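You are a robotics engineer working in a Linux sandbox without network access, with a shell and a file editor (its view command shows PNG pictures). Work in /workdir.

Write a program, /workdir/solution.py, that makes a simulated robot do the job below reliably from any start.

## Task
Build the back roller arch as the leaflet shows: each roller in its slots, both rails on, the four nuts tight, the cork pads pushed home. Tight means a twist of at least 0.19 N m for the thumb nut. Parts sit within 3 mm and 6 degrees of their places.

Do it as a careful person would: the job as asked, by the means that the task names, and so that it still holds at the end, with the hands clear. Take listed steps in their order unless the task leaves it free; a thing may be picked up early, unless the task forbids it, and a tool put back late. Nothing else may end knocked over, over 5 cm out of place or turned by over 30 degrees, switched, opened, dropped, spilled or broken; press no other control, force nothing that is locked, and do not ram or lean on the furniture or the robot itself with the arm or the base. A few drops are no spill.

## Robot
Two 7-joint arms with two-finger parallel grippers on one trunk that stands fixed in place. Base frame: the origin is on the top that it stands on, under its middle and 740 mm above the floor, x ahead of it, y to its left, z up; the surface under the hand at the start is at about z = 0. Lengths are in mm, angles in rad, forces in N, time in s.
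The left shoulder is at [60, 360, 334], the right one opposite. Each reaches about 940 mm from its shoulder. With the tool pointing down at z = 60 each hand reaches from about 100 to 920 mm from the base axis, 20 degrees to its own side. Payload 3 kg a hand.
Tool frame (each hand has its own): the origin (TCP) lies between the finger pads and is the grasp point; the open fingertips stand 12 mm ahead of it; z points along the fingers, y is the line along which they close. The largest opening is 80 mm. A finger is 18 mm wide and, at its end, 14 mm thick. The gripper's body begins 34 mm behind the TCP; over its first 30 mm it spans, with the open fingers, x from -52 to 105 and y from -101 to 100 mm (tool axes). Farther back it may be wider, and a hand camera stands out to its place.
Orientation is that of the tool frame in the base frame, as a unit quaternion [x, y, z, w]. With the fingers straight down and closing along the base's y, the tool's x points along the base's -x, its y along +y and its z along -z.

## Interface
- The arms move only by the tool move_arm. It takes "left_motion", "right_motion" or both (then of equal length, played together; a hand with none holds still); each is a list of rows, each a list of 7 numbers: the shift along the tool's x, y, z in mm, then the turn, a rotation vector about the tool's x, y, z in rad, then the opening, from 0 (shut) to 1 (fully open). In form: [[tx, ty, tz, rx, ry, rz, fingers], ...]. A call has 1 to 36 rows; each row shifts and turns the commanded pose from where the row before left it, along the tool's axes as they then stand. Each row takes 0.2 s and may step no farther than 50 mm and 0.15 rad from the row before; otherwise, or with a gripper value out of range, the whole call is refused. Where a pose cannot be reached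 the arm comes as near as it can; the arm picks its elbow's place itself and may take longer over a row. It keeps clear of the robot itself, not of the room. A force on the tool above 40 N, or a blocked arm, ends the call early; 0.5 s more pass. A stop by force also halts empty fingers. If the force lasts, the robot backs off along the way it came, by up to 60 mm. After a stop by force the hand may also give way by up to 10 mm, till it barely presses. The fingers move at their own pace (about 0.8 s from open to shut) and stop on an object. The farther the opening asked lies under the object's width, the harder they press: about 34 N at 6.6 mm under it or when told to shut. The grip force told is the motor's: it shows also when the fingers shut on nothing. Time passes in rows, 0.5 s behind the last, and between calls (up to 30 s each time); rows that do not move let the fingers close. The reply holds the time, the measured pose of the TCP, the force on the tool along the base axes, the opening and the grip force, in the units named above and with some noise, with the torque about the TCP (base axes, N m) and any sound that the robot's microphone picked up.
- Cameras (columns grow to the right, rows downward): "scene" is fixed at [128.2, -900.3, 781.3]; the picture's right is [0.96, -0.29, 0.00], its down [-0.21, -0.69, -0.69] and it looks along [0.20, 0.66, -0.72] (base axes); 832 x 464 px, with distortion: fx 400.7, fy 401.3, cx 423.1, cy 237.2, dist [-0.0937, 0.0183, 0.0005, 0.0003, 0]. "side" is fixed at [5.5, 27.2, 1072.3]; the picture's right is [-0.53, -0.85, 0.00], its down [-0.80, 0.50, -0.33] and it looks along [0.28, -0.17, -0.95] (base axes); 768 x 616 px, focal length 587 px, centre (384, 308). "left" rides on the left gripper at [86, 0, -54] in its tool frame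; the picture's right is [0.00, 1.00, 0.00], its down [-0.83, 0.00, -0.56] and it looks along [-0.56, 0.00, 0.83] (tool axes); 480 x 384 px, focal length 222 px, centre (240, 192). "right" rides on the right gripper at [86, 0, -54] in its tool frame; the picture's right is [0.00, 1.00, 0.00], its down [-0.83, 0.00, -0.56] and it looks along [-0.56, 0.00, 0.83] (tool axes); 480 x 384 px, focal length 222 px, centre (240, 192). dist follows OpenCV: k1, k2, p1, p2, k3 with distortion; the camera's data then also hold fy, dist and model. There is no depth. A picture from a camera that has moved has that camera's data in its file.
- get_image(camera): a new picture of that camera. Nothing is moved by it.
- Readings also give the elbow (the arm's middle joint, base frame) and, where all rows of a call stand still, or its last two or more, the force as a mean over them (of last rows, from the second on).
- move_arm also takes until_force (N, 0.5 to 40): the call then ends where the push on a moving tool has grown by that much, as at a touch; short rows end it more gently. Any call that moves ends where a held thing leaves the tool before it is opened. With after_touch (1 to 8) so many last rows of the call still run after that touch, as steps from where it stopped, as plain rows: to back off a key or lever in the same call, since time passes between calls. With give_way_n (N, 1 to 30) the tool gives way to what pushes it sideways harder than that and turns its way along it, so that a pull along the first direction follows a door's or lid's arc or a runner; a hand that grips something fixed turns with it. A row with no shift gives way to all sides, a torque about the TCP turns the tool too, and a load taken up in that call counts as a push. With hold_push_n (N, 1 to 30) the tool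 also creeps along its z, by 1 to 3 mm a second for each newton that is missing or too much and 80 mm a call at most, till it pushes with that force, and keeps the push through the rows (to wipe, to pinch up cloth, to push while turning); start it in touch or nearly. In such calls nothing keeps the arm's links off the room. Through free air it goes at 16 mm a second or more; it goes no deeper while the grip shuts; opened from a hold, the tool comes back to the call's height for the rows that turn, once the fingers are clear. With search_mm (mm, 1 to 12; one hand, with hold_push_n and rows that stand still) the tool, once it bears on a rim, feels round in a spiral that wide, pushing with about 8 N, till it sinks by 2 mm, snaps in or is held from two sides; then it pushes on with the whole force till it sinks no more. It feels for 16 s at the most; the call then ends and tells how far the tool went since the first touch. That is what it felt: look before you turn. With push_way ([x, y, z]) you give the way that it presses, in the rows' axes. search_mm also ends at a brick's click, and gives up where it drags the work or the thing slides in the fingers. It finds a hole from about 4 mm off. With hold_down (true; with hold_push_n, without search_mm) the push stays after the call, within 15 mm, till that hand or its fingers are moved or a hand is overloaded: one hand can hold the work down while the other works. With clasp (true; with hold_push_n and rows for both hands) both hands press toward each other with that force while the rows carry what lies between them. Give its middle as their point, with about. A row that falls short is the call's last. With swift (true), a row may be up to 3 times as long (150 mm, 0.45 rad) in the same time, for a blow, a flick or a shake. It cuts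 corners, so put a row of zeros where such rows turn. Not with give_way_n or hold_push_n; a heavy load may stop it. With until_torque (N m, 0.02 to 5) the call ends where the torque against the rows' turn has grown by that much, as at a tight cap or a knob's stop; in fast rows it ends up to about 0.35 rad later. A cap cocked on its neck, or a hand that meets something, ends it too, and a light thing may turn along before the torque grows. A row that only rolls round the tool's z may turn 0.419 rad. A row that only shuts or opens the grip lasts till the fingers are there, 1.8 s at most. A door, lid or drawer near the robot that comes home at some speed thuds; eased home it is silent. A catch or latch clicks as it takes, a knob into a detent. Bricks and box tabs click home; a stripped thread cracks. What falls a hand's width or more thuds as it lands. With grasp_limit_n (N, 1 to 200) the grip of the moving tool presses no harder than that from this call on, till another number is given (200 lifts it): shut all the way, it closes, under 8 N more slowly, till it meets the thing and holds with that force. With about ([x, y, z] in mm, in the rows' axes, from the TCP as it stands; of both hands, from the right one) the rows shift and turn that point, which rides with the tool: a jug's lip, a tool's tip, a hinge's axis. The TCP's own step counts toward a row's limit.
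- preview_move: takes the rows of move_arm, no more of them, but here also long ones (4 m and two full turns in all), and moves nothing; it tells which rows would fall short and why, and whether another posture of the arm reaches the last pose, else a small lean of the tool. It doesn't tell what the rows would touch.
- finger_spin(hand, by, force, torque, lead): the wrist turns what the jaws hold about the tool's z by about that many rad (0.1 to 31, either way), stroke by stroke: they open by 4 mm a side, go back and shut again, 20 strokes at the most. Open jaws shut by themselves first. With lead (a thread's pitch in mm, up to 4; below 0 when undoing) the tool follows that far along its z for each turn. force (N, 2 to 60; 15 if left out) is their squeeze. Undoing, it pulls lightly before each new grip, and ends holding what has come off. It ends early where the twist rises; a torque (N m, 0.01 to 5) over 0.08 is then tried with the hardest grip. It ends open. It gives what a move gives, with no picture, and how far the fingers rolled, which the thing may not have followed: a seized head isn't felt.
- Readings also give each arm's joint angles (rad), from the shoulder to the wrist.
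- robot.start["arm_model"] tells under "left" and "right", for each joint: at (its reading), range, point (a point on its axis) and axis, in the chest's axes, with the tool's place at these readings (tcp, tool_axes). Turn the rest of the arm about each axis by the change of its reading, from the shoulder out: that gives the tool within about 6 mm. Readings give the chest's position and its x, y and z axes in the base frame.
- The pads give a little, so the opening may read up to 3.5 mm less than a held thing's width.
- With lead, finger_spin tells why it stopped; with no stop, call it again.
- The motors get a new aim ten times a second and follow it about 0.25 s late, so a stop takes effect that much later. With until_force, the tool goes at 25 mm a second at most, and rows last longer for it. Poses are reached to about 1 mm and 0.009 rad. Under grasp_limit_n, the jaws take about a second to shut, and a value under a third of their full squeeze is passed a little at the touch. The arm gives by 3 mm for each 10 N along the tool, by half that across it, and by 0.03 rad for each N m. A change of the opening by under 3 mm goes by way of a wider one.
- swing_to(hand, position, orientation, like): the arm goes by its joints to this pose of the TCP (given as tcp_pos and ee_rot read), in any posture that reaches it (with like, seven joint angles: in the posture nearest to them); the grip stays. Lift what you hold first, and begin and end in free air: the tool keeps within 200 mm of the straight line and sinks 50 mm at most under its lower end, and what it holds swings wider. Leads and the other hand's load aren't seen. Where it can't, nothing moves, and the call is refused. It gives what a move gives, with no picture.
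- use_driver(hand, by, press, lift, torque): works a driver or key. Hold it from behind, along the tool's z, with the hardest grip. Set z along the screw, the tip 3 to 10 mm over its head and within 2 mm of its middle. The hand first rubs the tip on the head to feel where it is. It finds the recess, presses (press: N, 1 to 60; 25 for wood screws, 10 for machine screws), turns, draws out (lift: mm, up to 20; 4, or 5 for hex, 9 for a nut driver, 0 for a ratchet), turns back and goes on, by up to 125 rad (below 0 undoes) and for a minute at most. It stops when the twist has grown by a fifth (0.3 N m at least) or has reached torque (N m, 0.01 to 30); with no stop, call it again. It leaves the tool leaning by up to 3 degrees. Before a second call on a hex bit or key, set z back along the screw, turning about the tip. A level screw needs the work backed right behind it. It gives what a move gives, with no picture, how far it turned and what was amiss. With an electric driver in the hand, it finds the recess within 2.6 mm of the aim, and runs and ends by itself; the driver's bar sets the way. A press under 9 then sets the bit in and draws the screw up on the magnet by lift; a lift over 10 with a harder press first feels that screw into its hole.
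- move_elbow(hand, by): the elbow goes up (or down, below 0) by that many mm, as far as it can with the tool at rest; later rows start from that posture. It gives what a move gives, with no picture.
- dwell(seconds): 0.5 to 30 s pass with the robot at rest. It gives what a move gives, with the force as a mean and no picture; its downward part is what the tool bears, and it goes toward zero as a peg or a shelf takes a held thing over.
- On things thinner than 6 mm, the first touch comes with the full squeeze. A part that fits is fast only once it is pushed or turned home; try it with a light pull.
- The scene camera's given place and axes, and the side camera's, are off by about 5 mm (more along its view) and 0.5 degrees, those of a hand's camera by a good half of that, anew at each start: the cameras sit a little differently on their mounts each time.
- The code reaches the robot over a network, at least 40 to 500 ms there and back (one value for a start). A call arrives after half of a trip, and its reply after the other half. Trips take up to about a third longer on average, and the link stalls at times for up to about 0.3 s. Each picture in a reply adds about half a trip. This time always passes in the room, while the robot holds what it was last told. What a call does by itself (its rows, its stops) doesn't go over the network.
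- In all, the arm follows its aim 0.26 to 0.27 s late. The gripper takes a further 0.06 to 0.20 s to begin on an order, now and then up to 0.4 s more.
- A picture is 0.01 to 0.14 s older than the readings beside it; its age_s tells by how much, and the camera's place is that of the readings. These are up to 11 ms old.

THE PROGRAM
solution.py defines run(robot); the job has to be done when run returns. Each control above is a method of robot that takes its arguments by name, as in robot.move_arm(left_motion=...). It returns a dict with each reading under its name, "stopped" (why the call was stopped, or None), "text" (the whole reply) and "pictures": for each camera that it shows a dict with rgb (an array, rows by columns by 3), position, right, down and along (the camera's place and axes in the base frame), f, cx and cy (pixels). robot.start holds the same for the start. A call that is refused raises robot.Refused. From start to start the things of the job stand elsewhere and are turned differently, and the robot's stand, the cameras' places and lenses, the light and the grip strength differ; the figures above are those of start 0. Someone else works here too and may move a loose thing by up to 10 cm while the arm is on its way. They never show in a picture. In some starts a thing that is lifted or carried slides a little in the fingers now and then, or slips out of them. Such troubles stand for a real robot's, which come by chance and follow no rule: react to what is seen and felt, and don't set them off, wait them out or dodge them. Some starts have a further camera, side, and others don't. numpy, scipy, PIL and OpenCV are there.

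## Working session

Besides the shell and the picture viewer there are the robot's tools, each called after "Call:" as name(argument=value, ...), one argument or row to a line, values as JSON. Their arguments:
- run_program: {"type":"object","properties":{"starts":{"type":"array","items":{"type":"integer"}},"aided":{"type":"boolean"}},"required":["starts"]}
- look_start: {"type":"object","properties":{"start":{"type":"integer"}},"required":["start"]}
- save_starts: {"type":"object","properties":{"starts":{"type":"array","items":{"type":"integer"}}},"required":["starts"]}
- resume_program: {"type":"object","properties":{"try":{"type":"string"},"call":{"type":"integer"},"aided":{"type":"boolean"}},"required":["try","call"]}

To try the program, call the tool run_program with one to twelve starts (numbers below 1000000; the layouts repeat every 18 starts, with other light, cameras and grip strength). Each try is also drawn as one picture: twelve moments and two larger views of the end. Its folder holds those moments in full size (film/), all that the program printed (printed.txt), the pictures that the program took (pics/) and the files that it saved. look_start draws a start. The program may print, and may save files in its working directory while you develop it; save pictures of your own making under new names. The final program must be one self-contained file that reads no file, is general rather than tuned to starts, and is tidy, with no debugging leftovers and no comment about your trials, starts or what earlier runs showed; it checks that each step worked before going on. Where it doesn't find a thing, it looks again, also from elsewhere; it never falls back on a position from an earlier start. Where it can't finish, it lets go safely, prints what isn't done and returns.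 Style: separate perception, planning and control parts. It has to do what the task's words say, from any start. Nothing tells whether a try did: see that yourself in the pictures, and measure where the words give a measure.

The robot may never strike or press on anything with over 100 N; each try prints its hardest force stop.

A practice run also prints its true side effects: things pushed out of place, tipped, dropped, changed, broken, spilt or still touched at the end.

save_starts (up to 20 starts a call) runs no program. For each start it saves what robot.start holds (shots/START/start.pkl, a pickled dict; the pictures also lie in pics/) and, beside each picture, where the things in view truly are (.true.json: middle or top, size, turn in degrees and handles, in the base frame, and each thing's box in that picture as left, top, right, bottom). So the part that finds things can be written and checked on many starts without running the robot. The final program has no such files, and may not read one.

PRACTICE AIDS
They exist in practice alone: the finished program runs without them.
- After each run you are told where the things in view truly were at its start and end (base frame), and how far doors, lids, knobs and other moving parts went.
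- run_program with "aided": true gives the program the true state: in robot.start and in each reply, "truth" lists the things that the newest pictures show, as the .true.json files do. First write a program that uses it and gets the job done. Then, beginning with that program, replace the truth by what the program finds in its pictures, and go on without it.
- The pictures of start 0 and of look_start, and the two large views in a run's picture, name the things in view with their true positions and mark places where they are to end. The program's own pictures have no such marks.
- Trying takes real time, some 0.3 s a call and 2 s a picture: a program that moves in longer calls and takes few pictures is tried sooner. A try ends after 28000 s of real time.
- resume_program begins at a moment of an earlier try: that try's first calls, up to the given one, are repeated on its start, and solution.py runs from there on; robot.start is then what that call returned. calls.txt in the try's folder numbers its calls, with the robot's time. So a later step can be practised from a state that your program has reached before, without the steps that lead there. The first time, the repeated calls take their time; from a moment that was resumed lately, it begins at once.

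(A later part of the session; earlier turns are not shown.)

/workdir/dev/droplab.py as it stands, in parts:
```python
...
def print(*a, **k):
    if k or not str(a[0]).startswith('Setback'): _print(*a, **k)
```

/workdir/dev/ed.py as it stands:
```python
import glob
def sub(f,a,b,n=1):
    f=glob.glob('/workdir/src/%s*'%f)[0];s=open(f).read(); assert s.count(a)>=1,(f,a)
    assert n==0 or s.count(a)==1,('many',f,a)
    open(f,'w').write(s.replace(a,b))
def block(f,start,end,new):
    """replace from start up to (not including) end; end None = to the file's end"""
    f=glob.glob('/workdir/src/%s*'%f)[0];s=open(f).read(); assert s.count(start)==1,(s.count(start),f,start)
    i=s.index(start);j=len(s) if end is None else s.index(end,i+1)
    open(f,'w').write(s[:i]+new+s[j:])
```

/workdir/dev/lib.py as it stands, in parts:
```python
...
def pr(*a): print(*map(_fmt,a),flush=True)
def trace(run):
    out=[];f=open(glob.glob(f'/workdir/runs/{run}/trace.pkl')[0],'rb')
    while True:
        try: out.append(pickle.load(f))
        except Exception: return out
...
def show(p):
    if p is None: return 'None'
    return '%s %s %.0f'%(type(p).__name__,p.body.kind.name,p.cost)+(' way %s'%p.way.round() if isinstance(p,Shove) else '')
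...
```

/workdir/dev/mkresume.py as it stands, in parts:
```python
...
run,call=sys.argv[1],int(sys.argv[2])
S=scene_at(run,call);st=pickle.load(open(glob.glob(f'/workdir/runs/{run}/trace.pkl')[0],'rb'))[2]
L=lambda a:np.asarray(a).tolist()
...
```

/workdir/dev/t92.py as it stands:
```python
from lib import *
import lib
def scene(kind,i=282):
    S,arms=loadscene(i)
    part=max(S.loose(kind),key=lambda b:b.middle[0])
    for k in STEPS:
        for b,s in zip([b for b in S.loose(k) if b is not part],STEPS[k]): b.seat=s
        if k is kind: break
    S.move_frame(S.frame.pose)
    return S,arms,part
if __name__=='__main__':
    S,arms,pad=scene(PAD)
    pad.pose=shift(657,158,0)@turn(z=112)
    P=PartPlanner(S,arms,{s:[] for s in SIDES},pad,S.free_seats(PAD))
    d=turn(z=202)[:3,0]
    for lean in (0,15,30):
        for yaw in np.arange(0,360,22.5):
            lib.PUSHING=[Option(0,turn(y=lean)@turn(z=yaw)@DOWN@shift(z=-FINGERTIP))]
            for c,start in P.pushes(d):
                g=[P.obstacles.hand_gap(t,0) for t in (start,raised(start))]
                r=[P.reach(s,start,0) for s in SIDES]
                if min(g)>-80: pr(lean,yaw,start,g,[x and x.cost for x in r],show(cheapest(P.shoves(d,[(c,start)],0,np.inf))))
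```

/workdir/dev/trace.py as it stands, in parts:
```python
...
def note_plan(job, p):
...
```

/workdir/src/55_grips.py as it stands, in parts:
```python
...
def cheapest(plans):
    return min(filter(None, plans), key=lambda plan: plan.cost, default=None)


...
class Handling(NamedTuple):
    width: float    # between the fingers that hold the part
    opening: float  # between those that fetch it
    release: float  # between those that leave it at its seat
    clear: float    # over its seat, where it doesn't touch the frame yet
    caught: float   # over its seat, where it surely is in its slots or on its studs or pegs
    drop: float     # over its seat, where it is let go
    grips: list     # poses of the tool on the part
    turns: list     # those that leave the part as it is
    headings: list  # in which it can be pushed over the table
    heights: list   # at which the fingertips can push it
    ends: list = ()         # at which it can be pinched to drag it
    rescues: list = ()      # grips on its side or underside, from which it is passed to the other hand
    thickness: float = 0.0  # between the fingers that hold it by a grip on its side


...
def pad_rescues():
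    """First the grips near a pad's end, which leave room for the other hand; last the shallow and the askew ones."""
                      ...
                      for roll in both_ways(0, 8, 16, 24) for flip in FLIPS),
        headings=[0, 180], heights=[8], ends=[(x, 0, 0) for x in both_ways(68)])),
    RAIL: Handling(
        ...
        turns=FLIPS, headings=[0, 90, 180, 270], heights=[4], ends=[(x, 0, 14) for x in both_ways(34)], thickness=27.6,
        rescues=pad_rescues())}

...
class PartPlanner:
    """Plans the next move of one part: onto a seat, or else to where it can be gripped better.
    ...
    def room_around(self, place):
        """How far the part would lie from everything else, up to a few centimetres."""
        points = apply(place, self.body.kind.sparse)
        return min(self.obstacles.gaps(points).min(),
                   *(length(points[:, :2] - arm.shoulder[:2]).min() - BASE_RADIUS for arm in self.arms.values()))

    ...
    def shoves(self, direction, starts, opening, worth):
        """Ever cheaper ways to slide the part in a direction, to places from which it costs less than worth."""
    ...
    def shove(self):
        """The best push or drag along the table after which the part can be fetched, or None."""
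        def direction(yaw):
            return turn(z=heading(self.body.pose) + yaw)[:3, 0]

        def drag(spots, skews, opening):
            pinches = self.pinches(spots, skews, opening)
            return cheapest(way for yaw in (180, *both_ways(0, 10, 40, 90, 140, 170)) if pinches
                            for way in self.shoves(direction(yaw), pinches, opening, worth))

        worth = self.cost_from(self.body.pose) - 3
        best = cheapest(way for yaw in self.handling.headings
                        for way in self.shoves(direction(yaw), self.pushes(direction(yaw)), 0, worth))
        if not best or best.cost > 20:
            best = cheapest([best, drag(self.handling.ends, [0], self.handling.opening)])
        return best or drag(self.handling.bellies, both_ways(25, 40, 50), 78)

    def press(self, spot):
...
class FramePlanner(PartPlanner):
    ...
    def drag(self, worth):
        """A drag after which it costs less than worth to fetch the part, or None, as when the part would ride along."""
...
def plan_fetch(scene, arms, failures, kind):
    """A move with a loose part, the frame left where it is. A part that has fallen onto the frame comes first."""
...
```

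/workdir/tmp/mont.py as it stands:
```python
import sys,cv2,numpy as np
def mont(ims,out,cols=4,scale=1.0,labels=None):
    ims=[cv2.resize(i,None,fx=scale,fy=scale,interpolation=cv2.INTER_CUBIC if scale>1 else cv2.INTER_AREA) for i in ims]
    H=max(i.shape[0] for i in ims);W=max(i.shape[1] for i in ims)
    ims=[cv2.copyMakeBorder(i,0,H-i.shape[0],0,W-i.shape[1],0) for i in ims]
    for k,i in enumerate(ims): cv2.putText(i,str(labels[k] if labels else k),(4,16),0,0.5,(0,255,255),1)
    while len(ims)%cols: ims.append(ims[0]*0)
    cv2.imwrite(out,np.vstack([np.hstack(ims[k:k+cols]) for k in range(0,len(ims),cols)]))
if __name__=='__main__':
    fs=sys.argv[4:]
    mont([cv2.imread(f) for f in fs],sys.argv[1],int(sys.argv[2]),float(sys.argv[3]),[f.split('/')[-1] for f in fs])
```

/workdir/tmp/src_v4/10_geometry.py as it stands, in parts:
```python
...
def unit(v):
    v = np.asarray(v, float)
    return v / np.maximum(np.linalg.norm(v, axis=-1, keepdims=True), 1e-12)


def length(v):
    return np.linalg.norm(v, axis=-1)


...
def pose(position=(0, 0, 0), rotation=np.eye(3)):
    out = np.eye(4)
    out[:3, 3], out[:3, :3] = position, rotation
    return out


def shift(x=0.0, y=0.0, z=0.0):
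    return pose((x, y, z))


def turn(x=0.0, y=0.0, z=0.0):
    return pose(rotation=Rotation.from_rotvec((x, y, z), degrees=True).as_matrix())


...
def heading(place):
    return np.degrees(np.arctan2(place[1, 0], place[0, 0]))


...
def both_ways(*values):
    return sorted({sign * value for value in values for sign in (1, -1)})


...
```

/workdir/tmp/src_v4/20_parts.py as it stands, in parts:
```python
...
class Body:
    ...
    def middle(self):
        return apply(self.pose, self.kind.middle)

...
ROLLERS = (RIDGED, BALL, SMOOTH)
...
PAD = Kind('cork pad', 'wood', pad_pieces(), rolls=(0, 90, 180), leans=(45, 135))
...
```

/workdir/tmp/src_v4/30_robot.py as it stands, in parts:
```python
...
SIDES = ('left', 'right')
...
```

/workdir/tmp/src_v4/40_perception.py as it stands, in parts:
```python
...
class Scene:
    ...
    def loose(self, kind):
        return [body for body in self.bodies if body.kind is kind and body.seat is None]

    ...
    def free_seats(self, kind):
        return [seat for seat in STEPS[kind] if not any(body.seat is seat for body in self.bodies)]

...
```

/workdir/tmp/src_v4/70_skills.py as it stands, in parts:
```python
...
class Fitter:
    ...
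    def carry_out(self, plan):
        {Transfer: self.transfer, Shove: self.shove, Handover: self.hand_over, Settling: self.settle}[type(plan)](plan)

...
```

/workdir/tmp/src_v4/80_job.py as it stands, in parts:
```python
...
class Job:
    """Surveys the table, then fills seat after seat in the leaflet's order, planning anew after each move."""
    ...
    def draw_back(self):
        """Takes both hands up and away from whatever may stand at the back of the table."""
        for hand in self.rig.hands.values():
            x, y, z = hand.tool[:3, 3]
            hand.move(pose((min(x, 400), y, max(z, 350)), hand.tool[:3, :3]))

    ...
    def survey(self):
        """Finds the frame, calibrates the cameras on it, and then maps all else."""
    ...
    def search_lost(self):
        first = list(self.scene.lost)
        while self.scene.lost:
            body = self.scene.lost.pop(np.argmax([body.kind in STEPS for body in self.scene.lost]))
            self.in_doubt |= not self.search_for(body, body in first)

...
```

```bash
cd /workdir/dev && cat > e91.py <<'E'
from ed import *
sub('55','''    ends: list = ()         # at which it can be pinched to drag it
''','''    ends: list = ()         # at which it can be pinched to drag it
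    bellies: list = ()      # at which that can be done at a slant
''')
sub('55','''        headings=[0, 180], heights=[8], ends=[(x, 0, 0) for x in both_ways(68)])),''','''        headings=[0, 180], heights=[8], ends=[(x, 0, 0) for x in both_ways(68)],
        bellies=[(x, 0, 0) for x in both_ways(35)])),''')
sub('55','''        rescues=pad_rescues())}''','''        bellies=[(x, 0, 14) for x in both_ways(0, 12, 24)], rescues=pad_rescues())}''')
E
python3 e91.py; cat > t94.py <<'E'
from t92 import *
S,arms,pad=scene(PAD)
pad.pose=shift(657,158,0)@turn(z=112)
t=time.time();p=plan_fetch(S,arms,{s:[] for s in SIDES},PAD);print(show(p),time.time()-t)
if p: pr(p.start.side,p.start.tool,p.start.opening)
E
python3 t94.py; python3 t93.py $(grep None ../tmp/wall0.txt | grep -v nut | cut -d' ' -f1)
```

```text
Shove cork pad 12 way [-74. -30.   0.] 7.260728120803833
left <651.0 169.9 18.7|-28.0 -20.0 0.0> 78
76 of 3780
4 1 5 ball roller<644.2 256.0 18.0|86.1 0.0 0.0> Shove ball roller 24 way [-55. -58.   0.] 10s
6 1 5 ball roller<663.6 114.2 18.0|59.4 0.0 -0.0> None 5s
7 1 5 ball roller<655.6 178.0 18.0|86.6 0.0 0.0> Shove ball roller 25 way [-60.   4.   0.] 11s
9 1 5 ball roller<676.7 151.3 18.0|72.6 0.0 -0.0> None 6s
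17 4 6 smooth roller<655.9 -523.1 18.0|-95.9 -0.0 -0.0> Shove smooth roller 24 way [-60.   6.   0.] 10s
19 4 6 smooth roller<644.8 -510.0 18.0|-96.2 -0.0 -0.0> Shove smooth roller 23 way [-60.   6.   0.] 6s
42 9 10 cork pad<675.3 233.9 0.0|-31.1 -0.0 0.0> Shove cork pad 13 way [-52. -86.  -0.] 4s
43 9 11 cork pad<602.6 19.7 0.0|6.4 -0.0 0.0> None 5s
44 10 10 cork pad<621.0 43.0 -0.0|4.2 0.0 0.0> None 7s
45 10 10 cork pad<618.0 54.5 -0.0|3.9 0.0 0.0> None 7s
46 10 10 cork pad<640.1 78.6 -0.0|-2.6 0.0 0.0> Shove cork pad 13 way [ 3. 60.  0.] 5s
59 13 10 cork pad<604.4 131.8 0.0|-8.5 0.0 0.0> Shove cork pad 14 way [-95.  32.   0.] 5s
64 14 10 cork pad<637.9 204.2 -0.0|-74.6 0.0 0.0> Shove cork pad 13 way [-58. -16.  -0.] 7s
65 14 10 cork pad<662.8 167.1 -0.0|-61.4 0.0 0.0> Shove cork pad 12 way [-70. -38.  -0.] 8s
```

```bash
cd /workdir && cat build.sh && cat > tmp/force_skew.py <<'E'


def _forced(self):
    self.draw_back(); self.survey()
    S = self.scene
    todo = [(b.kind, b.middle) for b in S.bodies if b.kind is PAD or (b.kind in ROLLERS and b.middle[2] < 20)]
    for n, (kind, at) in enumerate(todo):
        body = min(S.loose(kind), key=lambda b: length(b.middle - at))
        P = PartPlanner(S, self.rig.arms, self.fitter.failures, body, S.free_seats(kind))
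        P.DISTANCES = (70,); P.cost_from = lambda place: 1
        pinches = [p for p in P.pinches(P.handling.bellies, both_ways((50, 40)[n % 2]), 78) if abs(p.pose[2, 0]) > 0.2]
        plan = cheapest(way for yaw in both_ways(90, 140, 40) for way in P.shoves(turn(z=heading(body.pose) + yaw)[:3, 0], pinches, 78, 99))
        if not plan:
            print('no plan', kind.name); continue
        before = body.pose
        note_plan(self, plan)
        try:
            self.fitter.carry_out(plan)
        except Setback as e:
            print('Setback', e)
        self.search_lost()
        after = min(S.loose(kind), key=lambda b: length(b.middle - at - plan.way))
        print(kind.name, 'way', plan.way.round(), 'went', (after.pose - before)[:3, 3].round(), 'turned', round((heading(after.pose) - heading(before) + 90) % 180 - 90), 'fallen', after.has_fallen)
    return False
Job.fill_seat = _forced
E
./build.sh tmp/force_skew.py
```

```text
#!/bin/bash
# usage: build.sh [final | extra files...]
cd /workdir
if [ "$1" = final ]; then cat src/*.py | grep -v '# dev$' | sed 's/Refused as refusal:/Refused:/' > solution.py
else cat src/*.py "$@" dev/trace.py > solution.py; fi
python3 -m py_compile solution.py && wc -l solution.py; rm -rf __pycache__
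2937 solution.py
```

Call:
run_program(
  starts=[5,10],
  aided=true,
)

```text
start 5: the program ran to its end; ended at 328 s after 193 calls; force stops 0; side effects: none; picture: runs/048_start5/film.png
truly, at the start (base frame, mm): arch frame middle [355.0, -179.0, 37.0], turned -91.0 degrees; smooth roller middle [315.0, 262.0, 18.0], turned 74.0 degrees; ridged roller middle [140.0, 43.0, 18.0], turned -11.0 degrees; ball roller middle [306.0, -413.0, 24.0], turned -95.0 degrees; ridged roller middle [301.0, -469.0, 24.0], turned -95.0 degrees; ball roller middle [547.0, 251.0, 17.0], turned -90.0 degrees; ridged roller middle [396.0, -684.0, 18.0], turned 53.0 degrees; smooth roller middle [296.0, -524.0, 24.0], turned -95.0 degrees; curved rail middle [221.0, -158.0, 26.0], turned -90.0 degrees; cork pad middle [451.0, 81.0, 14.0], turned -106.0 degrees; curved rail middle [489.0, -176.0, 26.0], turned -91.0 degrees; cork pad middle [477.0, 175.0, 14.0], turned -97.0 degrees; thumb nut middle [474.0, -566.0, 8.0], turned -17.0 degrees; thumb nut middle [508.0, -436.0, 8.0], turned 90.0 degrees; thumb nut middle [424.0, -426.0, 8.0], turned 60.0 degrees; thumb nut middle [442.0, -510.0, 8.0], turned -64.0 degrees
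truly, at the end (base frame, mm): arch frame middle [355.0, -179.0, 37.0], turned -91.0 degrees; smooth roller middle [250.0, 246.0, 18.0], turned 74.0 degrees; ridged roller middle [86.0, 112.0, 18.0], turned -8.0 degrees; ball roller middle [304.0, -408.0, 24.0], turned -93.0 degrees; ridged roller middle [300.0, -464.0, 24.0], turned -93.0 degrees; ball roller middle [547.0, 259.0, 17.0], turned -105.0 degrees; ridged roller middle [438.0, -630.0, 18.0], turned 52.0 degrees; smooth roller middle [297.0, -520.0, 24.0], turned -93.0 degrees; curved rail middle [221.0, -158.0, 26.0], turned -90.0 degrees; cork pad middle [451.0, 81.0, 14.0], turned -106.0 degrees; curved rail middle [489.0, -176.0, 26.0], turned -91.0 degrees; cork pad middle [432.0, 254.0, 14.0], turned -58.0 degrees; thumb nut middle [474.0, -566.0, 8.0], turned -17.0 degrees; thumb nut middle [508.0, -436.0, 8.0], turned 90.0 degrees; thumb nut middle [424.0, -426.0, 8.0], turned 60.0 degrees; thumb nut middle [442.0, -510.0, 8.0], turned -64.0 degrees
no plan ball roller
smooth roller way [-64. -29.  -0.] went [-66. -16.   0.] turned 0 fallen False
no plan cork pad
cork pad way [-48.  51.   0.] went [-45.  79.   0.] turned 39 fallen False
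ridged roller way [42. 56.  0.] went [41. 54.  0.] turned 0 fallen False
ridged roller way [-34.  61.   0.] went [-54.  69.  -0.] turned 3 fallen False
Not done: 3 x ridged roller not built in, 2 x ball roller not built in, 2 x smooth roller not built in, 2 x rail not built in, 4 x thumb nut not built in, 2 x cork pad not built in.

start 10: the program ran to its end; ended at 383 s after 205 calls; force stops 0; side effects: none; picture: runs/048_start10/film.png
truly, at the start (base frame, mm): arch frame middle [328.0, -157.0, 37.0], turned -90.0 degrees; smooth roller middle [303.0, 130.0, 24.0], turned -92.0 degrees; ridged roller middle [330.0, 284.0, 18.0], turned -93.0 degrees; ball roller middle [310.0, -429.0, 24.0], turned -88.0 degrees; ridged roller middle [312.0, -485.0, 24.0], turned -88.0 degrees; ball roller middle [145.0, 26.0, 17.0], turned 177.0 degrees; ridged roller middle [317.0, -597.0, 24.0], turned -88.0 degrees; smooth roller middle [437.0, -679.0, 18.0], turned 83.0 degrees; curved rail middle [220.0, -180.0, 26.0], turned -89.0 degrees; cork pad middle [426.0, 162.0, 14.0], turned -175.0 degrees; curved rail middle [473.0, -182.0, 26.0], turned -90.0 degrees; cork pad middle [551.0, 100.0, 14.0], turned 85.0 degrees; thumb nut middle [617.0, -449.0, 8.0], turned -165.0 degrees; thumb nut middle [84.0, -475.0, 8.0], turned -131.0 degrees; thumb nut middle [418.0, -376.0, 8.0], turned -176.0 degrees; thumb nut middle [461.0, -468.0, 8.0], turned 25.0 degrees
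truly, at the end (base frame, mm): arch frame middle [328.0, -157.0, 37.0], turned -90.0 degrees; smooth roller middle [279.0, 118.0, 24.0], turned -83.0 degrees; ridged roller middle [269.0, 248.0, 18.0], turned -94.0 degrees; ball roller middle [310.0, -429.0, 24.0], turned -88.0 degrees; ridged roller middle [312.0, -485.0, 24.0], turned -88.0 degrees; ball roller middle [86.0, -30.0, 17.0], turned 180.0 degrees; ridged roller middle [317.0, -597.0, 24.0], turned -88.0 degrees; smooth roller middle [500.0, -653.0, 18.0], turned 83.0 degrees; curved rail middle [220.0, -180.0, 26.0], turned -89.0 degrees; cork pad middle [480.0, 170.0, 14.0], turned -135.0 degrees; curved rail middle [473.0, -182.0, 26.0], turned -90.0 degrees; cork pad middle [551.0, 100.0, 14.0], turned 85.0 degrees; thumb nut middle [617.0, -449.0, 8.0], turned -165.0 degrees; thumb nut middle [84.0, -475.0, 8.0], turned -131.0 degrees; thumb nut middle [418.0, -376.0, 8.0], turned -176.0 degrees; thumb nut middle [461.0, -468.0, 8.0], turned 25.0 degrees
ball roller way [-48. -51.  -0.] went [-60. -55.  -0.] turned 3 fallen False
smooth roller way [58. 39.  0.] went [63. 26.  0.] turned -1 fallen False
no plan cork pad
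cork pad way [70.  7.  0.] went [54.  8.  0.] turned 40 fallen False
ridged roller way [-56. -42.  -0.] went [-61. -36.  -0.] turned 0 fallen False
Not done: 3 x ridged roller not built in, 2 x ball roller not built in, 2 x smooth roller not built in, 2 x rail not built in, 4 x thumb nut not built in, 2 x cork pad not built in.
```

```bash
cd /workdir/dev && cat > t95.py <<'E'
from lib import *
for run in ('048_start5','048_start10'):
    T=trace(run);seen=[];print(run)
    for i,(n,k,r) in enumerate(T):
        if isinstance(r,dict):
            for t in r.get('truth',[]) if r.get('pictures') or i==0 else []:
                c=np.array(t['centre'])
                if not any(nm==t['name'] and length(c-q)<2 for nm,q in seen):
                    seen.append((t['name'],c))
                    if i>45: print(' call',i,t['name'],c.round(),round(t['yaw']))
E
python3 t95.py; grep -n -i "plan" ../runs/048_start10/log.txt | cut -c1-220; grep -n -i "plan" ../runs/048_start5/log.txt | cut -c1-220; head -3 ../runs/048_start10/moves.txt
```

```text
048_start5
 call 73 smooth roller [250. 246.  18.] 74
 call 101 ball roller [547. 259.  17.] -105
 call 101 cork pad [432. 254.  14.] -58
 call 151 ball roller [ 304. -408.   24.] -93
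 call 151 ridged roller [ 300. -464.   24.] -93
 call 151 ridged roller [ 438. -630.   18.] 52
 call 151 smooth roller [ 297. -520.   24.] -93
 call 177 ridged roller [ 86. 112.  18.] -8
048_start10
 call 68 ball roller [ 86. -30.  17.] 180
 call 98 smooth roller [ 500. -653.   18.] 83
 call 125 smooth roller [279. 118.  24.] -83
 call 125 cork pad [480. 170.  14.] -135
 call 173 ridged roller [269. 248.  18.] -94
73:88 #52 PLAN shove ball roller<146.0 24.7 18.0|-93.0 -0.0 0.0> left <146.6 -12.4 21.8|-43.0 40.0 0.0> [-48. -51.  -0.] 78 22.10
82:145 #82 PLAN shove smooth roller<437.1 -679.3 18.0|-6.4 0.0 -0.0> right <403.5 -676.7 22.7|-46.4 20.0 0.0> [58. 39.  0.] 78 20.37
91:200 #110 PLAN shove cork pad<425.6 161.9 -0.0|-84.4 -0.0 0.0> left <429.2 136.8 18.7|-44.4 20.0 -0.0> [70.  7.  0.] 78 11.08
113:281 #152 PLAN shove ridged roller<329.9 283.0 18.0|-3.3 0.0 0.0> right <296.0 283.7 22.7|-53.3 20.0 -0.0> [-56. -42.  -0.] 78 20.99
73:75 #51 PLAN shove smooth roller<315.3 261.6 18.0|-15.7 0.0 -0.0> right <282.6 269.7 22.7|-55.7 20.0 0.0> [-64. -29.  -0.] 78 20.68
83:142 #85 PLAN shove cork pad<477.1 175.4 0.0|-7.0 -0.0 -0.0> left <451.8 177.4 18.7|-147.0 20.0 0.0> [-48.  51.   0.] 78 11.45
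103:226 #136 PLAN shove ridged roller<396.5 -684.3 18.0|-37.2 0.0 0.0> right <424.5 -707.2 22.7|-87.2 20.0 0.0> [42. 56.  0.] 78 20.80
115:276 #163 PLAN shove ridged roller<139.9 42.9 18.0|79.0 0.0 0.0> right <134.6 9.6 22.7|-141.0 -20.0 0.0> [-34.  61.   0.] 78 21.46
2 #1 move_ l 5 <399.8 -81.1 348.4|0.1 -0.1 -0.0> F [0.5, 0.6, -0.9] M [0.03, -0.03, -0.03] gap 80.1 0.6s
3 #2 move_ r 2 <399.7 -512.9 350.1|0.0 -0.1 0.0> F [0.3, -0.6, -0.6] M [0.0, 0.0, -0.02] gap 80.0 0.4s
6 #3 swing r 0 <317.4 -787.5 263.8|-59.3 5.7 8.6> F [0.1, -0.1, -0.4] M [0.04, 0.0, 0.01] gap 80.0 0.8s
```

```bash
cd /workdir/dev && cat > e92.py <<'E'
from ed import *
sub('55','''            return cheapest(way for yaw in (180, *both_ways(0, 10, 40, 90, 140, 170)) if pinches
                            for way in self.shoves(direction(yaw), pinches, opening, worth))
''','''            return [way for yaw in (180, *both_ways(0, 10, 40, 90, 140, 170)) if pinches
                    for way in self.shoves(direction(yaw), pinches, opening, worth)]
''')
sub('55','''            best = cheapest([best, drag(self.handling.ends, [0], self.handling.opening)])
        return best or drag(self.handling.bellies, both_ways(25, 40, 50), 78)
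''','''            best = cheapest([best, *drags(self.handling.ends, [0], self.handling.opening)])
        return best or cheapest(filter(self.has_leeway, drags(self.handling.bellies, both_ways(25, 40, 50), 78)))

    def has_leeway(self, drag):
        """Whether a part that is pinched at a slant has room to stray on its way. A pad turns square to the fingers."""
        tool, place = drag.start.tool, self.body.pose
        skew = (heading(tool) - heading(place) + 90) % 180 - 90 if self.body.kind is PAD else 0
        place = shift(*tool[:2, 3]) @ turn(z=skew) @ shift(*-tool[:2, 3]) @ place
        return all(self.room_around(shift(*step) @ place) > 20 for step in np.linspace(0, drag.way, 8))
''')
sub('55','        def drag(spots, skews, opening):','        def drags(spots, skews, opening):')
E
python3 e92.py; python3 t94.py; python3 t93.py $(grep None ../tmp/wall0.txt | grep -v nut | cut -d' ' -f1)
cd ..; sed -i 's/pinches, 78, 99))/pinches, 78, 99) if P.has_leeway(way))/' tmp/force_skew.py; ./build.sh tmp/force_skew.py
```

```text
Shove cork pad 12 way [-74. -30.   0.] 7.79040789604187
left <651.0 169.9 18.7|-28.0 -20.0 0.0> 78
76 of 3780
4 1 5 ball roller<644.2 256.0 18.0|86.1 0.0 0.0> Shove ball roller 24 way [-55. -58.   0.] 11s
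6 1 5 ball roller<663.6 114.2 18.0|59.4 0.0 -0.0> None 6s
7 1 5 ball roller<655.6 178.0 18.0|86.6 0.0 0.0> Shove ball roller 25 way [-60.   4.   0.] 13s
9 1 5 ball roller<676.7 151.3 18.0|72.6 0.0 -0.0> None 6s
17 4 6 smooth roller<655.9 -523.1 18.0|-95.9 -0.0 -0.0> Shove smooth roller 24 way [-60.   6.   0.] 12s
19 4 6 smooth roller<644.8 -510.0 18.0|-96.2 -0.0 -0.0> Shove smooth roller 23 way [-60.   6.   0.] 8s
42 9 10 cork pad<675.3 233.9 0.0|-31.1 -0.0 0.0> None 9s
43 9 11 cork pad<602.6 19.7 0.0|6.4 -0.0 0.0> None 5s
44 10 10 cork pad<621.0 43.0 -0.0|4.2 0.0 0.0> None 7s
45 10 10 cork pad<618.0 54.5 -0.0|3.9 0.0 0.0> None 8s
46 10 10 cork pad<640.1 78.6 -0.0|-2.6 0.0 0.0> Shove cork pad 13 way [ 3. 60.  0.] 6s
59 13 10 cork pad<604.4 131.8 0.0|-8.5 0.0 0.0> Shove cork pad 14 way [-95.  32.   0.] 6s
64 14 10 cork pad<637.9 204.2 -0.0|-74.6 0.0 0.0> Shove cork pad 13 way [-58. -16.  -0.] 7s
65 14 10 cork pad<662.8 167.1 -0.0|-61.4 0.0 0.0> Shove cork pad 12 way [-70. -38.  -0.] 8s
2944 solution.py
```

Call:
run_program(
  starts=[5,10,14,12],
  aided=true,
)

```text
start 5: the program ran to its end; ended at 256 s after 143 calls; force stops 0; side effects: none; picture: runs/049_start5/film.png
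truly, at the start (base frame, mm): arch frame middle [355.0, -179.0, 37.0], turned -91.0 degrees; smooth roller middle [315.0, 262.0, 18.0], turned 74.0 degrees; ridged roller middle [140.0, 43.0, 18.0], turned -11.0 degrees; ball roller middle [306.0, -413.0, 24.0], turned -95.0 degrees; ridged roller middle [301.0, -469.0, 24.0], turned -95.0 degrees; ball roller middle [547.0, 251.0, 17.0], turned -90.0 degrees; ridged roller middle [396.0, -684.0, 18.0], turned 53.0 degrees; smooth roller middle [296.0, -524.0, 24.0], turned -95.0 degrees; curved rail middle [221.0, -158.0, 26.0], turned -90.0 degrees; cork pad middle [451.0, 81.0, 14.0], turned -106.0 degrees; curved rail middle [489.0, -176.0, 26.0], turned -91.0 degrees; cork pad middle [477.0, 175.0, 14.0], turned -97.0 degrees; thumb nut middle [474.0, -566.0, 8.0], turned -17.0 degrees; thumb nut middle [508.0, -436.0, 8.0], turned 90.0 degrees; thumb nut middle [424.0, -426.0, 8.0], turned 60.0 degrees; thumb nut middle [442.0, -510.0, 8.0], turned -64.0 degrees
truly, at the end (base frame, mm): arch frame middle [355.0, -179.0, 37.0], turned -91.0 degrees; smooth roller middle [242.0, 214.0, 18.0], turned 72.0 degrees; ridged roller middle [119.0, 108.0, 18.0], turned -12.0 degrees; ball roller middle [306.0, -413.0, 24.0], turned -95.0 degrees; ridged roller middle [301.0, -469.0, 24.0], turned -95.0 degrees; ball roller middle [547.0, 251.0, 17.0], turned -90.0 degrees; ridged roller middle [464.0, -694.0, 18.0], turned 51.0 degrees; smooth roller middle [296.0, -524.0, 24.0], turned -95.0 degrees; curved rail middle [221.0, -158.0, 26.0], turned -90.0 degrees; cork pad middle [451.0, 81.0, 14.0], turned -106.0 degrees; curved rail middle [489.0, -176.0, 26.0], turned -91.0 degrees; cork pad middle [477.0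, 175.0, 14.0], turned -97.0 degrees; thumb nut middle [474.0, -566.0, 8.0], turned -17.0 degrees; thumb nut middle [508.0, -436.0, 8.0], turned 90.0 degrees; thumb nut middle [424.0, -426.0, 8.0], turned 60.0 degrees; thumb nut middle [442.0, -510.0, 8.0], turned -64.0 degrees
no plan ball roller
smooth roller way [-64. -29.  -0.] went [-74. -48.   0.] turned -3 fallen False
no plan cork pad
no plan cork pad
ridged roller way [70.  3.  0.] went [ 67. -10.  -0.] turned -1 fallen False
ridged roller way [-34.  61.   0.] went [-21.  65.  -0.] turned -1 fallen False
Not done: 3 x ridged roller not built in, 2 x ball roller not built in, 2 x smooth roller not built in, 2 x rail not built in, 4 x thumb nut not built in, 2 x cork pad not built in.

start 10: the program ran to its end; ended at 194 s after 104 calls; force stops 0; side effects: none; picture: runs/049_start10/film.png
truly, at the start (base frame, mm): arch frame middle [328.0, -157.0, 37.0], turned -90.0 degrees; smooth roller middle [303.0, 130.0, 24.0], turned -92.0 degrees; ridged roller middle [330.0, 284.0, 18.0], turned -93.0 degrees; ball roller middle [310.0, -429.0, 24.0], turned -88.0 degrees; ridged roller middle [312.0, -485.0, 24.0], turned -88.0 degrees; ball roller middle [145.0, 26.0, 17.0], turned 177.0 degrees; ridged roller middle [317.0, -597.0, 24.0], turned -88.0 degrees; smooth roller middle [437.0, -679.0, 18.0], turned 83.0 degrees; curved rail middle [220.0, -180.0, 26.0], turned -89.0 degrees; cork pad middle [426.0, 162.0, 14.0], turned -175.0 degrees; curved rail middle [473.0, -182.0, 26.0], turned -90.0 degrees; cork pad middle [551.0, 100.0, 14.0], turned 85.0 degrees; thumb nut middle [617.0, -449.0, 8.0], turned -165.0 degrees; thumb nut middle [84.0, -475.0, 8.0], turned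 -131.0 degrees; thumb nut middle [418.0, -376.0, 8.0], turned -176.0 degrees; thumb nut middle [461.0, -468.0, 8.0], turned 25.0 degrees
truly, at the end (base frame, mm): arch frame middle [328.0, -157.0, 37.0], turned -90.0 degrees; smooth roller middle [303.0, 130.0, 24.0], turned -92.0 degrees; ridged roller middle [330.0, 284.0, 18.0], turned -93.0 degrees; ball roller middle [310.0, -429.0, 24.0], turned -88.0 degrees; ridged roller middle [312.0, -485.0, 24.0], turned -88.0 degrees; ball roller middle [88.0, -31.0, 17.0], turned 180.0 degrees; ridged roller middle [317.0, -597.0, 24.0], turned -88.0 degrees; smooth roller middle [530.0, -721.0, 18.0], turned 57.0 degrees; curved rail middle [220.0, -180.0, 26.0], turned -89.0 degrees; cork pad middle [426.0, 162.0, 14.0], turned -175.0 degrees; curved rail middle [473.0, -182.0, 26.0], turned -90.0 degrees; cork pad middle [551.0, 100.0, 14.0], turned 85.0 degrees; thumb nut middle [617.0, -449.0, 8.0], turned -165.0 degrees; thumb nut middle [84.0, -475.0, 8.0], turned -131.0 degrees; thumb nut middle [418.0, -376.0, 8.0], turned -176.0 degrees; thumb nut middle [461.0, -468.0, 8.0], turned 25.0 degrees
ball roller way [-48. -51.  -0.] went [-58. -56.  -0.] turned 3 fallen False
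Setback something has been moved
smooth roller way [58. 39.  0.] went [ 93. -42.   0.] turned -27 fallen False
no plan cork pad
no plan cork pad
no plan ridged roller
Not done: 3 x ridged roller not built in, 2 x ball roller not built in, 2 x smooth roller not built in, 2 x rail not built in, 4 x thumb nut not built in, 2 x cork pad not built in.

start 14: the program ran to its end; ended at 227 s after 112 calls; force stops 0; side effects: none; picture: runs/049_start14/film.png
truly, at the start (base frame, mm): arch frame middle [310.0, -180.0, 37.0], turned -79.0 degrees; smooth roller middle [401.0, 253.0, 18.0], turned -95.0 degrees; ridged roller middle [141.0, 153.0, 18.0], turned -17.0 degrees; ball roller middle [290.0, -420.0, 24.0], turned -90.0 degrees; ridged roller middle [290.0, -476.0, 24.0], turned -90.0 degrees; ball roller middle [295.0, 64.0, 24.0], turned -90.0 degrees; ridged roller middle [359.0, -657.0, 18.0], turned -113.0 degrees; smooth roller middle [291.0, -532.0, 24.0], turned -90.0 degrees; curved rail middle [140.0, -137.0, 26.0], turned -85.0 degrees; cork pad middle [462.0, 132.0, 14.0], turned -2.0 degrees; curved rail middle [451.0, -146.0, 26.0], turned -88.0 degrees; cork pad middle [568.0, 139.0, 14.0], turned -160.0 degrees; thumb nut middle [447.0, -565.0, 8.0], turned 138.0 degrees; thumb nut middle [402.0, -466.0, 8.0], turned -52.0 degrees; thumb nut middle [462.0, -434.0, 8.0], turned 163.0 degrees; thumb nut middle [494.0, -495.0, 8.0], turned -79.0 degrees
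truly, at the end (base frame, mm): arch frame middle [310.0, -180.0, 37.0], turned -79.0 degrees; smooth roller middle [401.0, 253.0, 18.0], turned -95.0 degrees; ridged roller middle [58.0, 177.0, 18.0], turned -17.0 degrees; ball roller middle [290.0, -420.0, 24.0], turned -90.0 degrees; ridged roller middle [290.0, -476.0, 24.0], turned -90.0 degrees; ball roller middle [295.0, 64.0, 24.0], turned -90.0 degrees; ridged roller middle [292.0, -662.0, 18.0], turned -111.0 degrees; smooth roller middle [291.0, -532.0, 24.0], turned -90.0 degrees; curved rail middle [140.0, -137.0, 26.0], turned -85.0 degrees; cork pad middle [462.0, 132.0, 14.0], turned -2.0 degrees; curved rail middle [451.0, -146.0, 26.0], turned -88.0 degrees; cork pad middle [568.0, 139.0, 14.0], turned -160.0 degrees; thumb nut middle [447.0, -565.0, 8.0], turned 138.0 degrees; thumb nut middle [402.0, -466.0, 8.0], turned -52.0 degrees; thumb nut middle [462.0, -434.0, 8.0], turned 163.0 degrees; thumb nut middle [494.0, -495.0, 8.0], turned -79.0 degrees
no plan smooth roller
no plan cork pad
no plan cork pad
ridged roller way [-67. -21.  -0.] went [-67.  -5.  -0.] turned 1 fallen False
ridged roller way [-67.  21.   0.] went [-82.  25.  -0.] turned 0 fallen False
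Not done: 3 x ridged roller not built in, 2 x ball roller not built in, 2 x smooth roller not built in, 2 x rail not built in, 4 x thumb nut not built in, 2 x cork pad not built in.

start 12: the program ran to its end; ended at 210 s after 111 calls; force stops 0; side effects: none; picture: runs/049_start12/film.png
truly, at the start (base frame, mm): arch frame middle [357.0, -171.0, 37.0], turned -89.0 degrees; smooth roller middle [242.0, 152.0, 24.0], turned -52.0 degrees; ridged roller middle [510.0, 238.0, 18.0], turned 88.0 degrees; ball roller middle [295.0, -401.0, 24.0], turned -90.0 degrees; ridged roller middle [294.0, -456.0, 24.0], turned -90.0 degrees; ball roller middle [276.0, 108.0, 24.0], turned -52.0 degrees; ridged roller middle [194.0, -647.0, 18.0], turned 81.0 degrees; smooth roller middle [294.0, -512.0, 24.0], turned -90.0 degrees; curved rail middle [238.0, -169.0, 26.0], turned -87.0 degrees; cork pad middle [142.0, -138.0, 14.0], turned 177.0 degrees; curved rail middle [484.0, -188.0, 26.0], turned -89.0 degrees; cork pad middle [563.0, 149.0, 14.0], turned 16.0 degrees; thumb nut middle [473.0, -433.0, 8.0], turned -20.0 degrees; thumb nut middle [585.0, -439.0, 8.0], turned -89.0 degrees; thumb nut middle [409.0, -522.0, 8.0], turned 145.0 degrees; thumb nut middle [463.0, -519.0, 8.0], turned -100.0 degrees
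truly, at the end (base frame, mm): arch frame middle [357.0, -171.0, 37.0], turned -89.0 degrees; smooth roller middle [242.0, 152.0, 24.0], turned -52.0 degrees; ridged roller middle [510.0, 238.0, 18.0], turned 88.0 degrees; ball roller middle [295.0, -401.0, 24.0], turned -90.0 degrees; ridged roller middle [294.0, -456.0, 24.0], turned -90.0 degrees; ball roller middle [276.0, 108.0, 24.0], turned -52.0 degrees; ridged roller middle [247.0, -696.0, 18.0], turned 81.0 degrees; smooth roller middle [294.0, -512.0, 24.0], turned -90.0 degrees; curved rail middle [238.0, -169.0, 26.0], turned -87.0 degrees; cork pad middle [142.0, -138.0, 14.0], turned 177.0 degrees; curved rail middle [484.0, -188.0, 26.0], turned -89.0 degrees; cork pad middle [465.0, 116.0, 14.0], turned -24.0 degrees; thumb nut middle [473.0, -433.0, 8.0], turned -20.0 degrees; thumb nut middle [585.0, -439.0, 8.0], turned -89.0 degrees; thumb nut middle [409.0, -522.0, 8.0], turned 145.0 degrees; thumb nut middle [463.0, -519.0, 8.0], turned -100.0 degrees
no plan cork pad
cork pad way [-67. -19.  -0.] went [-98. -33.   0.] turned -40 fallen False
ridged roller way [ 46. -53.  -0.] went [ 52. -48.  -0.] turned 0 fallen False
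no plan ridged roller
Not done: 3 x ridged roller not built in, 2 x ball roller not built in, 2 x smooth roller not built in, 2 x rail not built in, 4 x thumb nut not built in, 2 x cork pad not built in.
```

```bash
cd /workdir/dev && cat > e93.py <<'E'
from ed import *
sub('55','''        return all(self.room_around(shift(*step) @ place) > 20 for step in np.linspace(0, drag.way, 8))
''','''        steps = np.linspace(0, drag.way + 25 * unit(drag.way), 8)
        return all(self.room_around(shift(*step) @ place) > 20 for step in steps)
''')
E
python3 e93.py; python3 t94.py; python3 t93.py 4 7 17 19 46 59 64 65; cd ..; ./build.sh
```

```text
Shove cork pad 12 way [-74. -30.   0.] 7.00452446937561
left <651.0 169.9 18.7|-28.0 -20.0 0.0> 78
76 of 3780
4 1 5 ball roller<644.2 256.0 18.0|86.1 0.0 0.0> Shove ball roller 24 way [-42. -43.   0.] 10s
7 1 5 ball roller<655.6 178.0 18.0|86.6 0.0 0.0> Shove ball roller 26 way [-40.   2.   0.] 11s
17 4 6 smooth roller<655.9 -523.1 18.0|-95.9 -0.0 -0.0> Shove smooth roller 24 way [-60.   6.   0.] 11s
19 4 6 smooth roller<644.8 -510.0 18.0|-96.2 -0.0 -0.0> Shove smooth roller 23 way [-60.   6.   0.] 7s
46 10 10 cork pad<640.1 78.6 -0.0|-2.6 0.0 0.0> Shove cork pad 13 way [ 3. 60.  0.] 6s
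59 13 10 cork pad<604.4 131.8 0.0|-8.5 0.0 0.0> Shove cork pad 14 way [-95.  32.   0.] 6s
64 14 10 cork pad<637.9 204.2 -0.0|-74.6 0.0 0.0> Shove cork pad 13 way [-58. -16.  -0.] 7s
65 14 10 cork pad<662.8 167.1 -0.0|-61.4 0.0 0.0> Shove cork pad 12 way [-70. -38.  -0.] 8s
2920 solution.py
```

Call:
run_program(
  starts=[282],
)

```text
start 282: the program ran to its end; ended at 1452 s after 797 calls; force stops 0; side effects: none; picture: runs/050_start282/film.png
truly, at the start (base frame, mm): arch frame middle [357.0, -171.0, 37.0], turned -89.0 degrees; smooth roller middle [242.0, 152.0, 24.0], turned -52.0 degrees; ridged roller middle [510.0, 238.0, 18.0], turned 88.0 degrees; ball roller middle [294.0, -401.0, 24.0], turned -90.0 degrees; ridged roller middle [294.0, -456.0, 24.0], turned -90.0 degrees; ball roller middle [276.0, 107.0, 24.0], turned -52.0 degrees; ridged roller middle [194.0, -647.0, 18.0], turned 81.0 degrees; smooth roller middle [294.0, -512.0, 24.0], turned -90.0 degrees; curved rail middle [238.0, -169.0, 26.0], turned -87.0 degrees; cork pad middle [142.0, -138.0, 14.0], turned 177.0 degrees; curved rail middle [484.0, -188.0, 26.0], turned -89.0 degrees; cork pad middle [563.0, 149.0, 14.0], turned 16.0 degrees; thumb nut middle [473.0, -433.0, 8.0], turned -20.0 degrees; thumb nut middle [585.0, -439.0, 8.0], turned -89.0 degrees; thumb nut middle [409.0, -522.0, 8.0], turned 145.0 degrees; thumb nut middle [462.0, -519.0, 8.0], turned -100.0 degrees
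truly, at the end (base frame, mm): arch frame middle [357.0, -172.0, 37.0], turned -89.0 degrees; smooth roller middle [355.0, -52.0, 37.0], turned 91.0 degrees; ridged roller middle [355.0, -92.0, 54.0], turned 91.0 degrees; ball roller middle [357.0, -212.0, 64.0], turned -89.0 degrees; ridged roller middle [356.0, -172.0, 68.0], turned 91.0 degrees; ball roller middle [356.0, -132.0, 65.0], turned -89.0 degrees; ridged roller middle [358.0, -252.0, 54.0], turned -89.0 degrees; smooth roller middle [358.0, -292.0, 37.0], turned -89.0 degrees; curved rail middle [291.0, -173.0, 56.0], turned -89.0 degrees; cork pad middle [359.0, -339.0, 40.0], turned -89.0 degrees; curved rail middle [423.0, -171.0, 56.0], turned 91.0 degrees; cork pad middle [354.0, -5.0, 40.0], turned -90.0 degrees; thumb nut middle [421.0, -5.0, 44.0], turned 30.0 degrees; thumb nut middle [293.0, -339.0, 44.0], turned 70.0 degrees; thumb nut middle [425.0, -337.0, 44.0], turned 40.0 degrees; thumb nut middle [289.0, -7.0, 44.0], turned 6.0 degrees
Setback: a ridged roller could not be gripped.
The arch is built.
```

```bash
cd /workdir; grep -n -E "PLAN|SETBACK" runs/050_start282/log.txt | cut -c1-200; sed -n '795,845p' runs/047_start282/calls.txt | cut -c1-160
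```

```text
73:77 #51 PLAN Transfer ridged roller<194.7 -647.4 18.0|-8.8 0.0 -0.0> right <194.7 -647.4 18.0|-8.8 0.0 -0.0> -> [80.  0.] <358.5 -251.7 55.8|1.0 -0.0 -0.0> 0.50
76:110 #60 SETBACK a ridged roller could not be gripped
84:129 #75 PLAN Transfer ridged roller<130.6 -635.9 18.0|-10.5 -0.0 0.0> right <130.6 -635.9 18.0|168.9 4.0 -8.0> -> [80.  0.] <358.5 -251.7 55.8|1.0 4.0 -0.0> 2.42
94:170 #98 PLAN Transfer ridged roller<294.5 -456.2 24.0|-0.1 -0.0 0.0> right <294.5 -457.8 29.8|179.9 0.0 -16.0> -> [0. 0.] <356.6 -171.6 75.5|1.0 -0.0 -0.0> 8.55
104:207 #122 PLAN shove ridged roller<510.6 237.7 18.0|-1.7 0.0 -0.0> right <411.5 234.6 23.2|88.3 -30.0 0.0> [100.  -3.  -0.] 0 20.83
115:269 #156 PLAN Transfer ridged roller<606.5 234.4 18.0|-1.5 -0.0 0.0> left <606.5 234.4 18.0|-1.5 -0.0 8.0> -> [-80.   0.] <355.5 -91.7 55.8|1.0 -0.0 -8.0> 1.93
125:303 #180 PLAN Transfer ball roller<276.1 108.0 24.0|37.6 0.0 -0.0> left <276.1 108.0 24.0|-142.4 -0.0 -8.0> -> [-40.   0.] <356.4 -131.3 66.1|-179.1 0.0 8.0> 3.61
136:341 #204 PLAN Transfer ball roller<294.6 -400.2 24.0|-0.1 -0.0 0.0> left <294.6 -400.2 24.0|179.9 0.0 -0.0> -> [40.  0.] <357.2 -211.5 66.1|-179.0 0.0 -8.0> 4.17
146:376 #228 PLAN Transfer smooth roller<241.4 152.6 24.0|37.7 -0.0 -0.0> right <241.4 152.6 24.0|37.7 -0.0 -0.0> -> [-120.    0.] <354.5 -51.5 38.7|-179.0 0.0 16.0> 4.47
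157:422 #254 PLAN Transfer smooth roller<294.7 -511.3 24.0|-0.5 -0.0 0.0> right <294.7 -511.3 24.0|-0.5 -0.0 16.0> -> [120.   0.] <358.9 -291.3 38.7|0.9 -0.0 16.0> 7.20
168:456 #278 PLAN Transfer rail<237.8 -169.6 0.0|-87.3 -0.0 0.0> left <236.1 -147.6 53.9|-87.3 -0.0 6.0> -> [  0. -66.] <289.4 -150.6 95.9|-89.0 -0.0 6.0> 6.85
184:530 #329 PLAN shove rail<484.2 -188.2 0.0|-89.0 -0.0 0.0> right <490.0 -336.6 31.2|1.0 15.0 -0.0> [ -2. 120.   0.] 0 16.67
194:582 #354 PLAN Transfer rail<480.9 -68.1 0.1|-88.5 0.0 0.0> left <479.1 -46.2 53.9|91.5 -0.0 -11.0> -> [ 0. 66.] <424.6 -192.4 95.8|-89.0 -0.0 -11.0> 7.08
207:654 #393 PLAN Transfer thumb nut<473.9 -433.9 0.0|6.2 -0.0 -0.0> right <473.9 -433.9 13.5|6.2 -0.0 -0.0> -> [-166.   66.] <419.7 -4.6 59.5|76.1 0.0 -0.0> 1.40
219:816 #467 PLAN Transfer thumb nut<462.8 -518.7 -0.0|-5.3 -0.0 -0.0> right <462.8 -518.7 13.5|-5.3 -0.0 -0.0> -> [-166.  -66.] <288.0 -7.2 59.4|121.0 0.0 0.0> 1.73
231:968 #539 PLAN Transfer thumb nut<408.9 -521.5 0.0|-6.5 -0.0 0.0> right <408.9 -521.5 13.5|-6.5 -0.0 0.0> -> [166.  66.] <424.9 -337.4 59.5|-89.3 -0.0 0.0> 1.85
243:1119 #611 PLAN Transfer thumb nut<585.2 -439.4 -0.0|2.2 0.0 0.0> right <585.2 -439.4 13.5|92.2 -0.0 0.0> -> aside <480.0 60.0 16.5|0.0 -0.0 0.0> 8.12
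246:1154 #632 PLAN Transfer thumb nut<480.0 60.0 0.0|0.0 0.0 0.0> left <480.0 60.0 13.5|0.0 -0.0 0.0> -> [166. -66.] <294.0 -339.9 59.5|-89.0 -0.0 0.0> 1.90
258:1332 #727 PLAN Transfer cork pad<563.6 148.7 0.0|-74.0 0.0 0.0> left <563.6 148.7 14.3|-74.0 0.0 0.0> -> [-167.    0.] <354.3 -5.2 44.2|-179.1 0.0 0.0> 2.89
270:1386 #760 PLAN Transfer cork pad<142.8 -138.6 -0.0|87.0 0.0 -0.0> left <142.8 -138.6 14.3|87.0 0.0 -0.0> -> [167.   0.] <358.1 -338.8 44.3|-179.5 0.0 0.0> 3.09
795 1536.9 s swing_to
796 1537.8 s move_arm
797 1538.0 s get_image
798 1540.5 s swing_to
799 1542.2 s move_arm
800 1542.4 s get_image
801 1544.2 s swing_to
802 1545.1 s move_arm
803 1545.2 s get_image
804 1546.9 s swing_to
805 1547.8 s move_arm
806 1548.0 s get_image
807 1550.5 s swing_to
808 1553.4 s swing_to
809 1556.0 s swing_to
810 1556.9 s move_arm
811 1557.1 s get_image
812 1559.0 s swing_to
813 1559.8 s move_arm
814 1560.0 s get_image
815 1561.8 s swing_to
816 1562.7 s move_arm
817 1562.9 s get_image
818 1564.6 s swing_to
819 1565.5 s move_arm
820 1565.7 s get_image
821 1599.3 s swing_to
822 1602.0 s swing_to
823 1602.9 s move_arm
824 1603.1 s get_image
825 1605.0 s swing_to
826 1605.9 s move_arm
827 1606.2 s get_image
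828 1608.1 s swing_to
829 1609.0 s move_arm
830 1609.2 s get_image
831 1611.4 s swing_to
832 1613.1 s move_arm
833 1613.2 s get_image
834 1616.3 s swing_to
835 1619.5 s swing_to
836 1622.1 s swing_to
837 1623.0 s move_arm
838 1623.1 s get_image
839 1625.5 s swing_to
840 1627.2 s move_arm
841 1627.3 s get_image
842 1629.8 s swing_to
843 1631.5 s move_arm
844 1631.7 s get_image
845 1633.4 s swing_to
```

```bash
cd /workdir/dev && sed -e "s/^S=scene_at(run,call);/S=scene_at(run,call);S.loose(PAD)[0].pose=shift(657,158,0)@turn(z=112);/" mkresume.py > mkresume2.py && python3 mkresume2.py 050_start282 760 && cd .. && ./build.sh tmp/resume.py
```

```text
2936 solution.py
```

Call:
resume_program(
  try="047_start282",
  call=796,
)

```text
start 282: the program ran to its end; ended at 1671 s after 75 calls; force stops 0; side effects: none; picture: runs/051_start282/film.png
truly, at the start (base frame, mm): arch frame middle [357.0, -171.0, 37.0], turned -89.0 degrees; smooth roller middle [242.0, 152.0, 24.0], turned -52.0 degrees; ridged roller middle [510.0, 238.0, 18.0], turned 88.0 degrees; ball roller middle [294.0, -401.0, 24.0], turned -90.0 degrees; ridged roller middle [294.0, -456.0, 24.0], turned -90.0 degrees; ball roller middle [276.0, 107.0, 24.0], turned -52.0 degrees; ridged roller middle [194.0, -647.0, 18.0], turned 81.0 degrees; smooth roller middle [294.0, -512.0, 24.0], turned -90.0 degrees; curved rail middle [238.0, -169.0, 26.0], turned -87.0 degrees; cork pad middle [142.0, -138.0, 14.0], turned 177.0 degrees; curved rail middle [484.0, -188.0, 26.0], turned -89.0 degrees; cork pad middle [563.0, 149.0, 14.0], turned 16.0 degrees; thumb nut middle [473.0, -433.0, 8.0], turned -20.0 degrees; thumb nut middle [585.0, -439.0, 8.0], turned -89.0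 degrees; thumb nut middle [409.0, -522.0, 8.0], turned 145.0 degrees; thumb nut middle [462.0, -519.0, 8.0], turned -100.0 degrees
truly, at the end (base frame, mm): arch frame middle [356.0, -172.0, 37.0], turned -89.0 degrees; smooth roller middle [354.0, -52.0, 37.0], turned 91.0 degrees; ridged roller middle [355.0, -92.0, 54.0], turned 91.0 degrees; ball roller middle [357.0, -212.0, 64.0], turned -89.0 degrees; ridged roller middle [356.0, -172.0, 68.0], turned 91.0 degrees; ball roller middle [356.0, -132.0, 65.0], turned -89.0 degrees; ridged roller middle [357.0, -252.0, 54.0], turned 91.0 degrees; smooth roller middle [360.0, -292.0, 37.0], turned -89.0 degrees; curved rail middle [291.0, -173.0, 56.0], turned -89.0 degrees; cork pad middle [353.0, -5.0, 40.0], turned -89.0 degrees; curved rail middle [422.0, -171.0, 56.0], turned 91.0 degrees; cork pad middle [360.0, -339.0, 40.0], turned -89.0 degrees; thumb nut middle [419.0, -5.0, 44.0], turned 40.0 degrees; thumb nut middle [293.0, -339.0, 44.0], turned 103.0 degrees; thumb nut middle [425.0, -337.0, 44.0], turned 35.0 degrees; thumb nut middle [287.0, -7.0, 44.0], turned 1.0 degrees
The arch is built.
```

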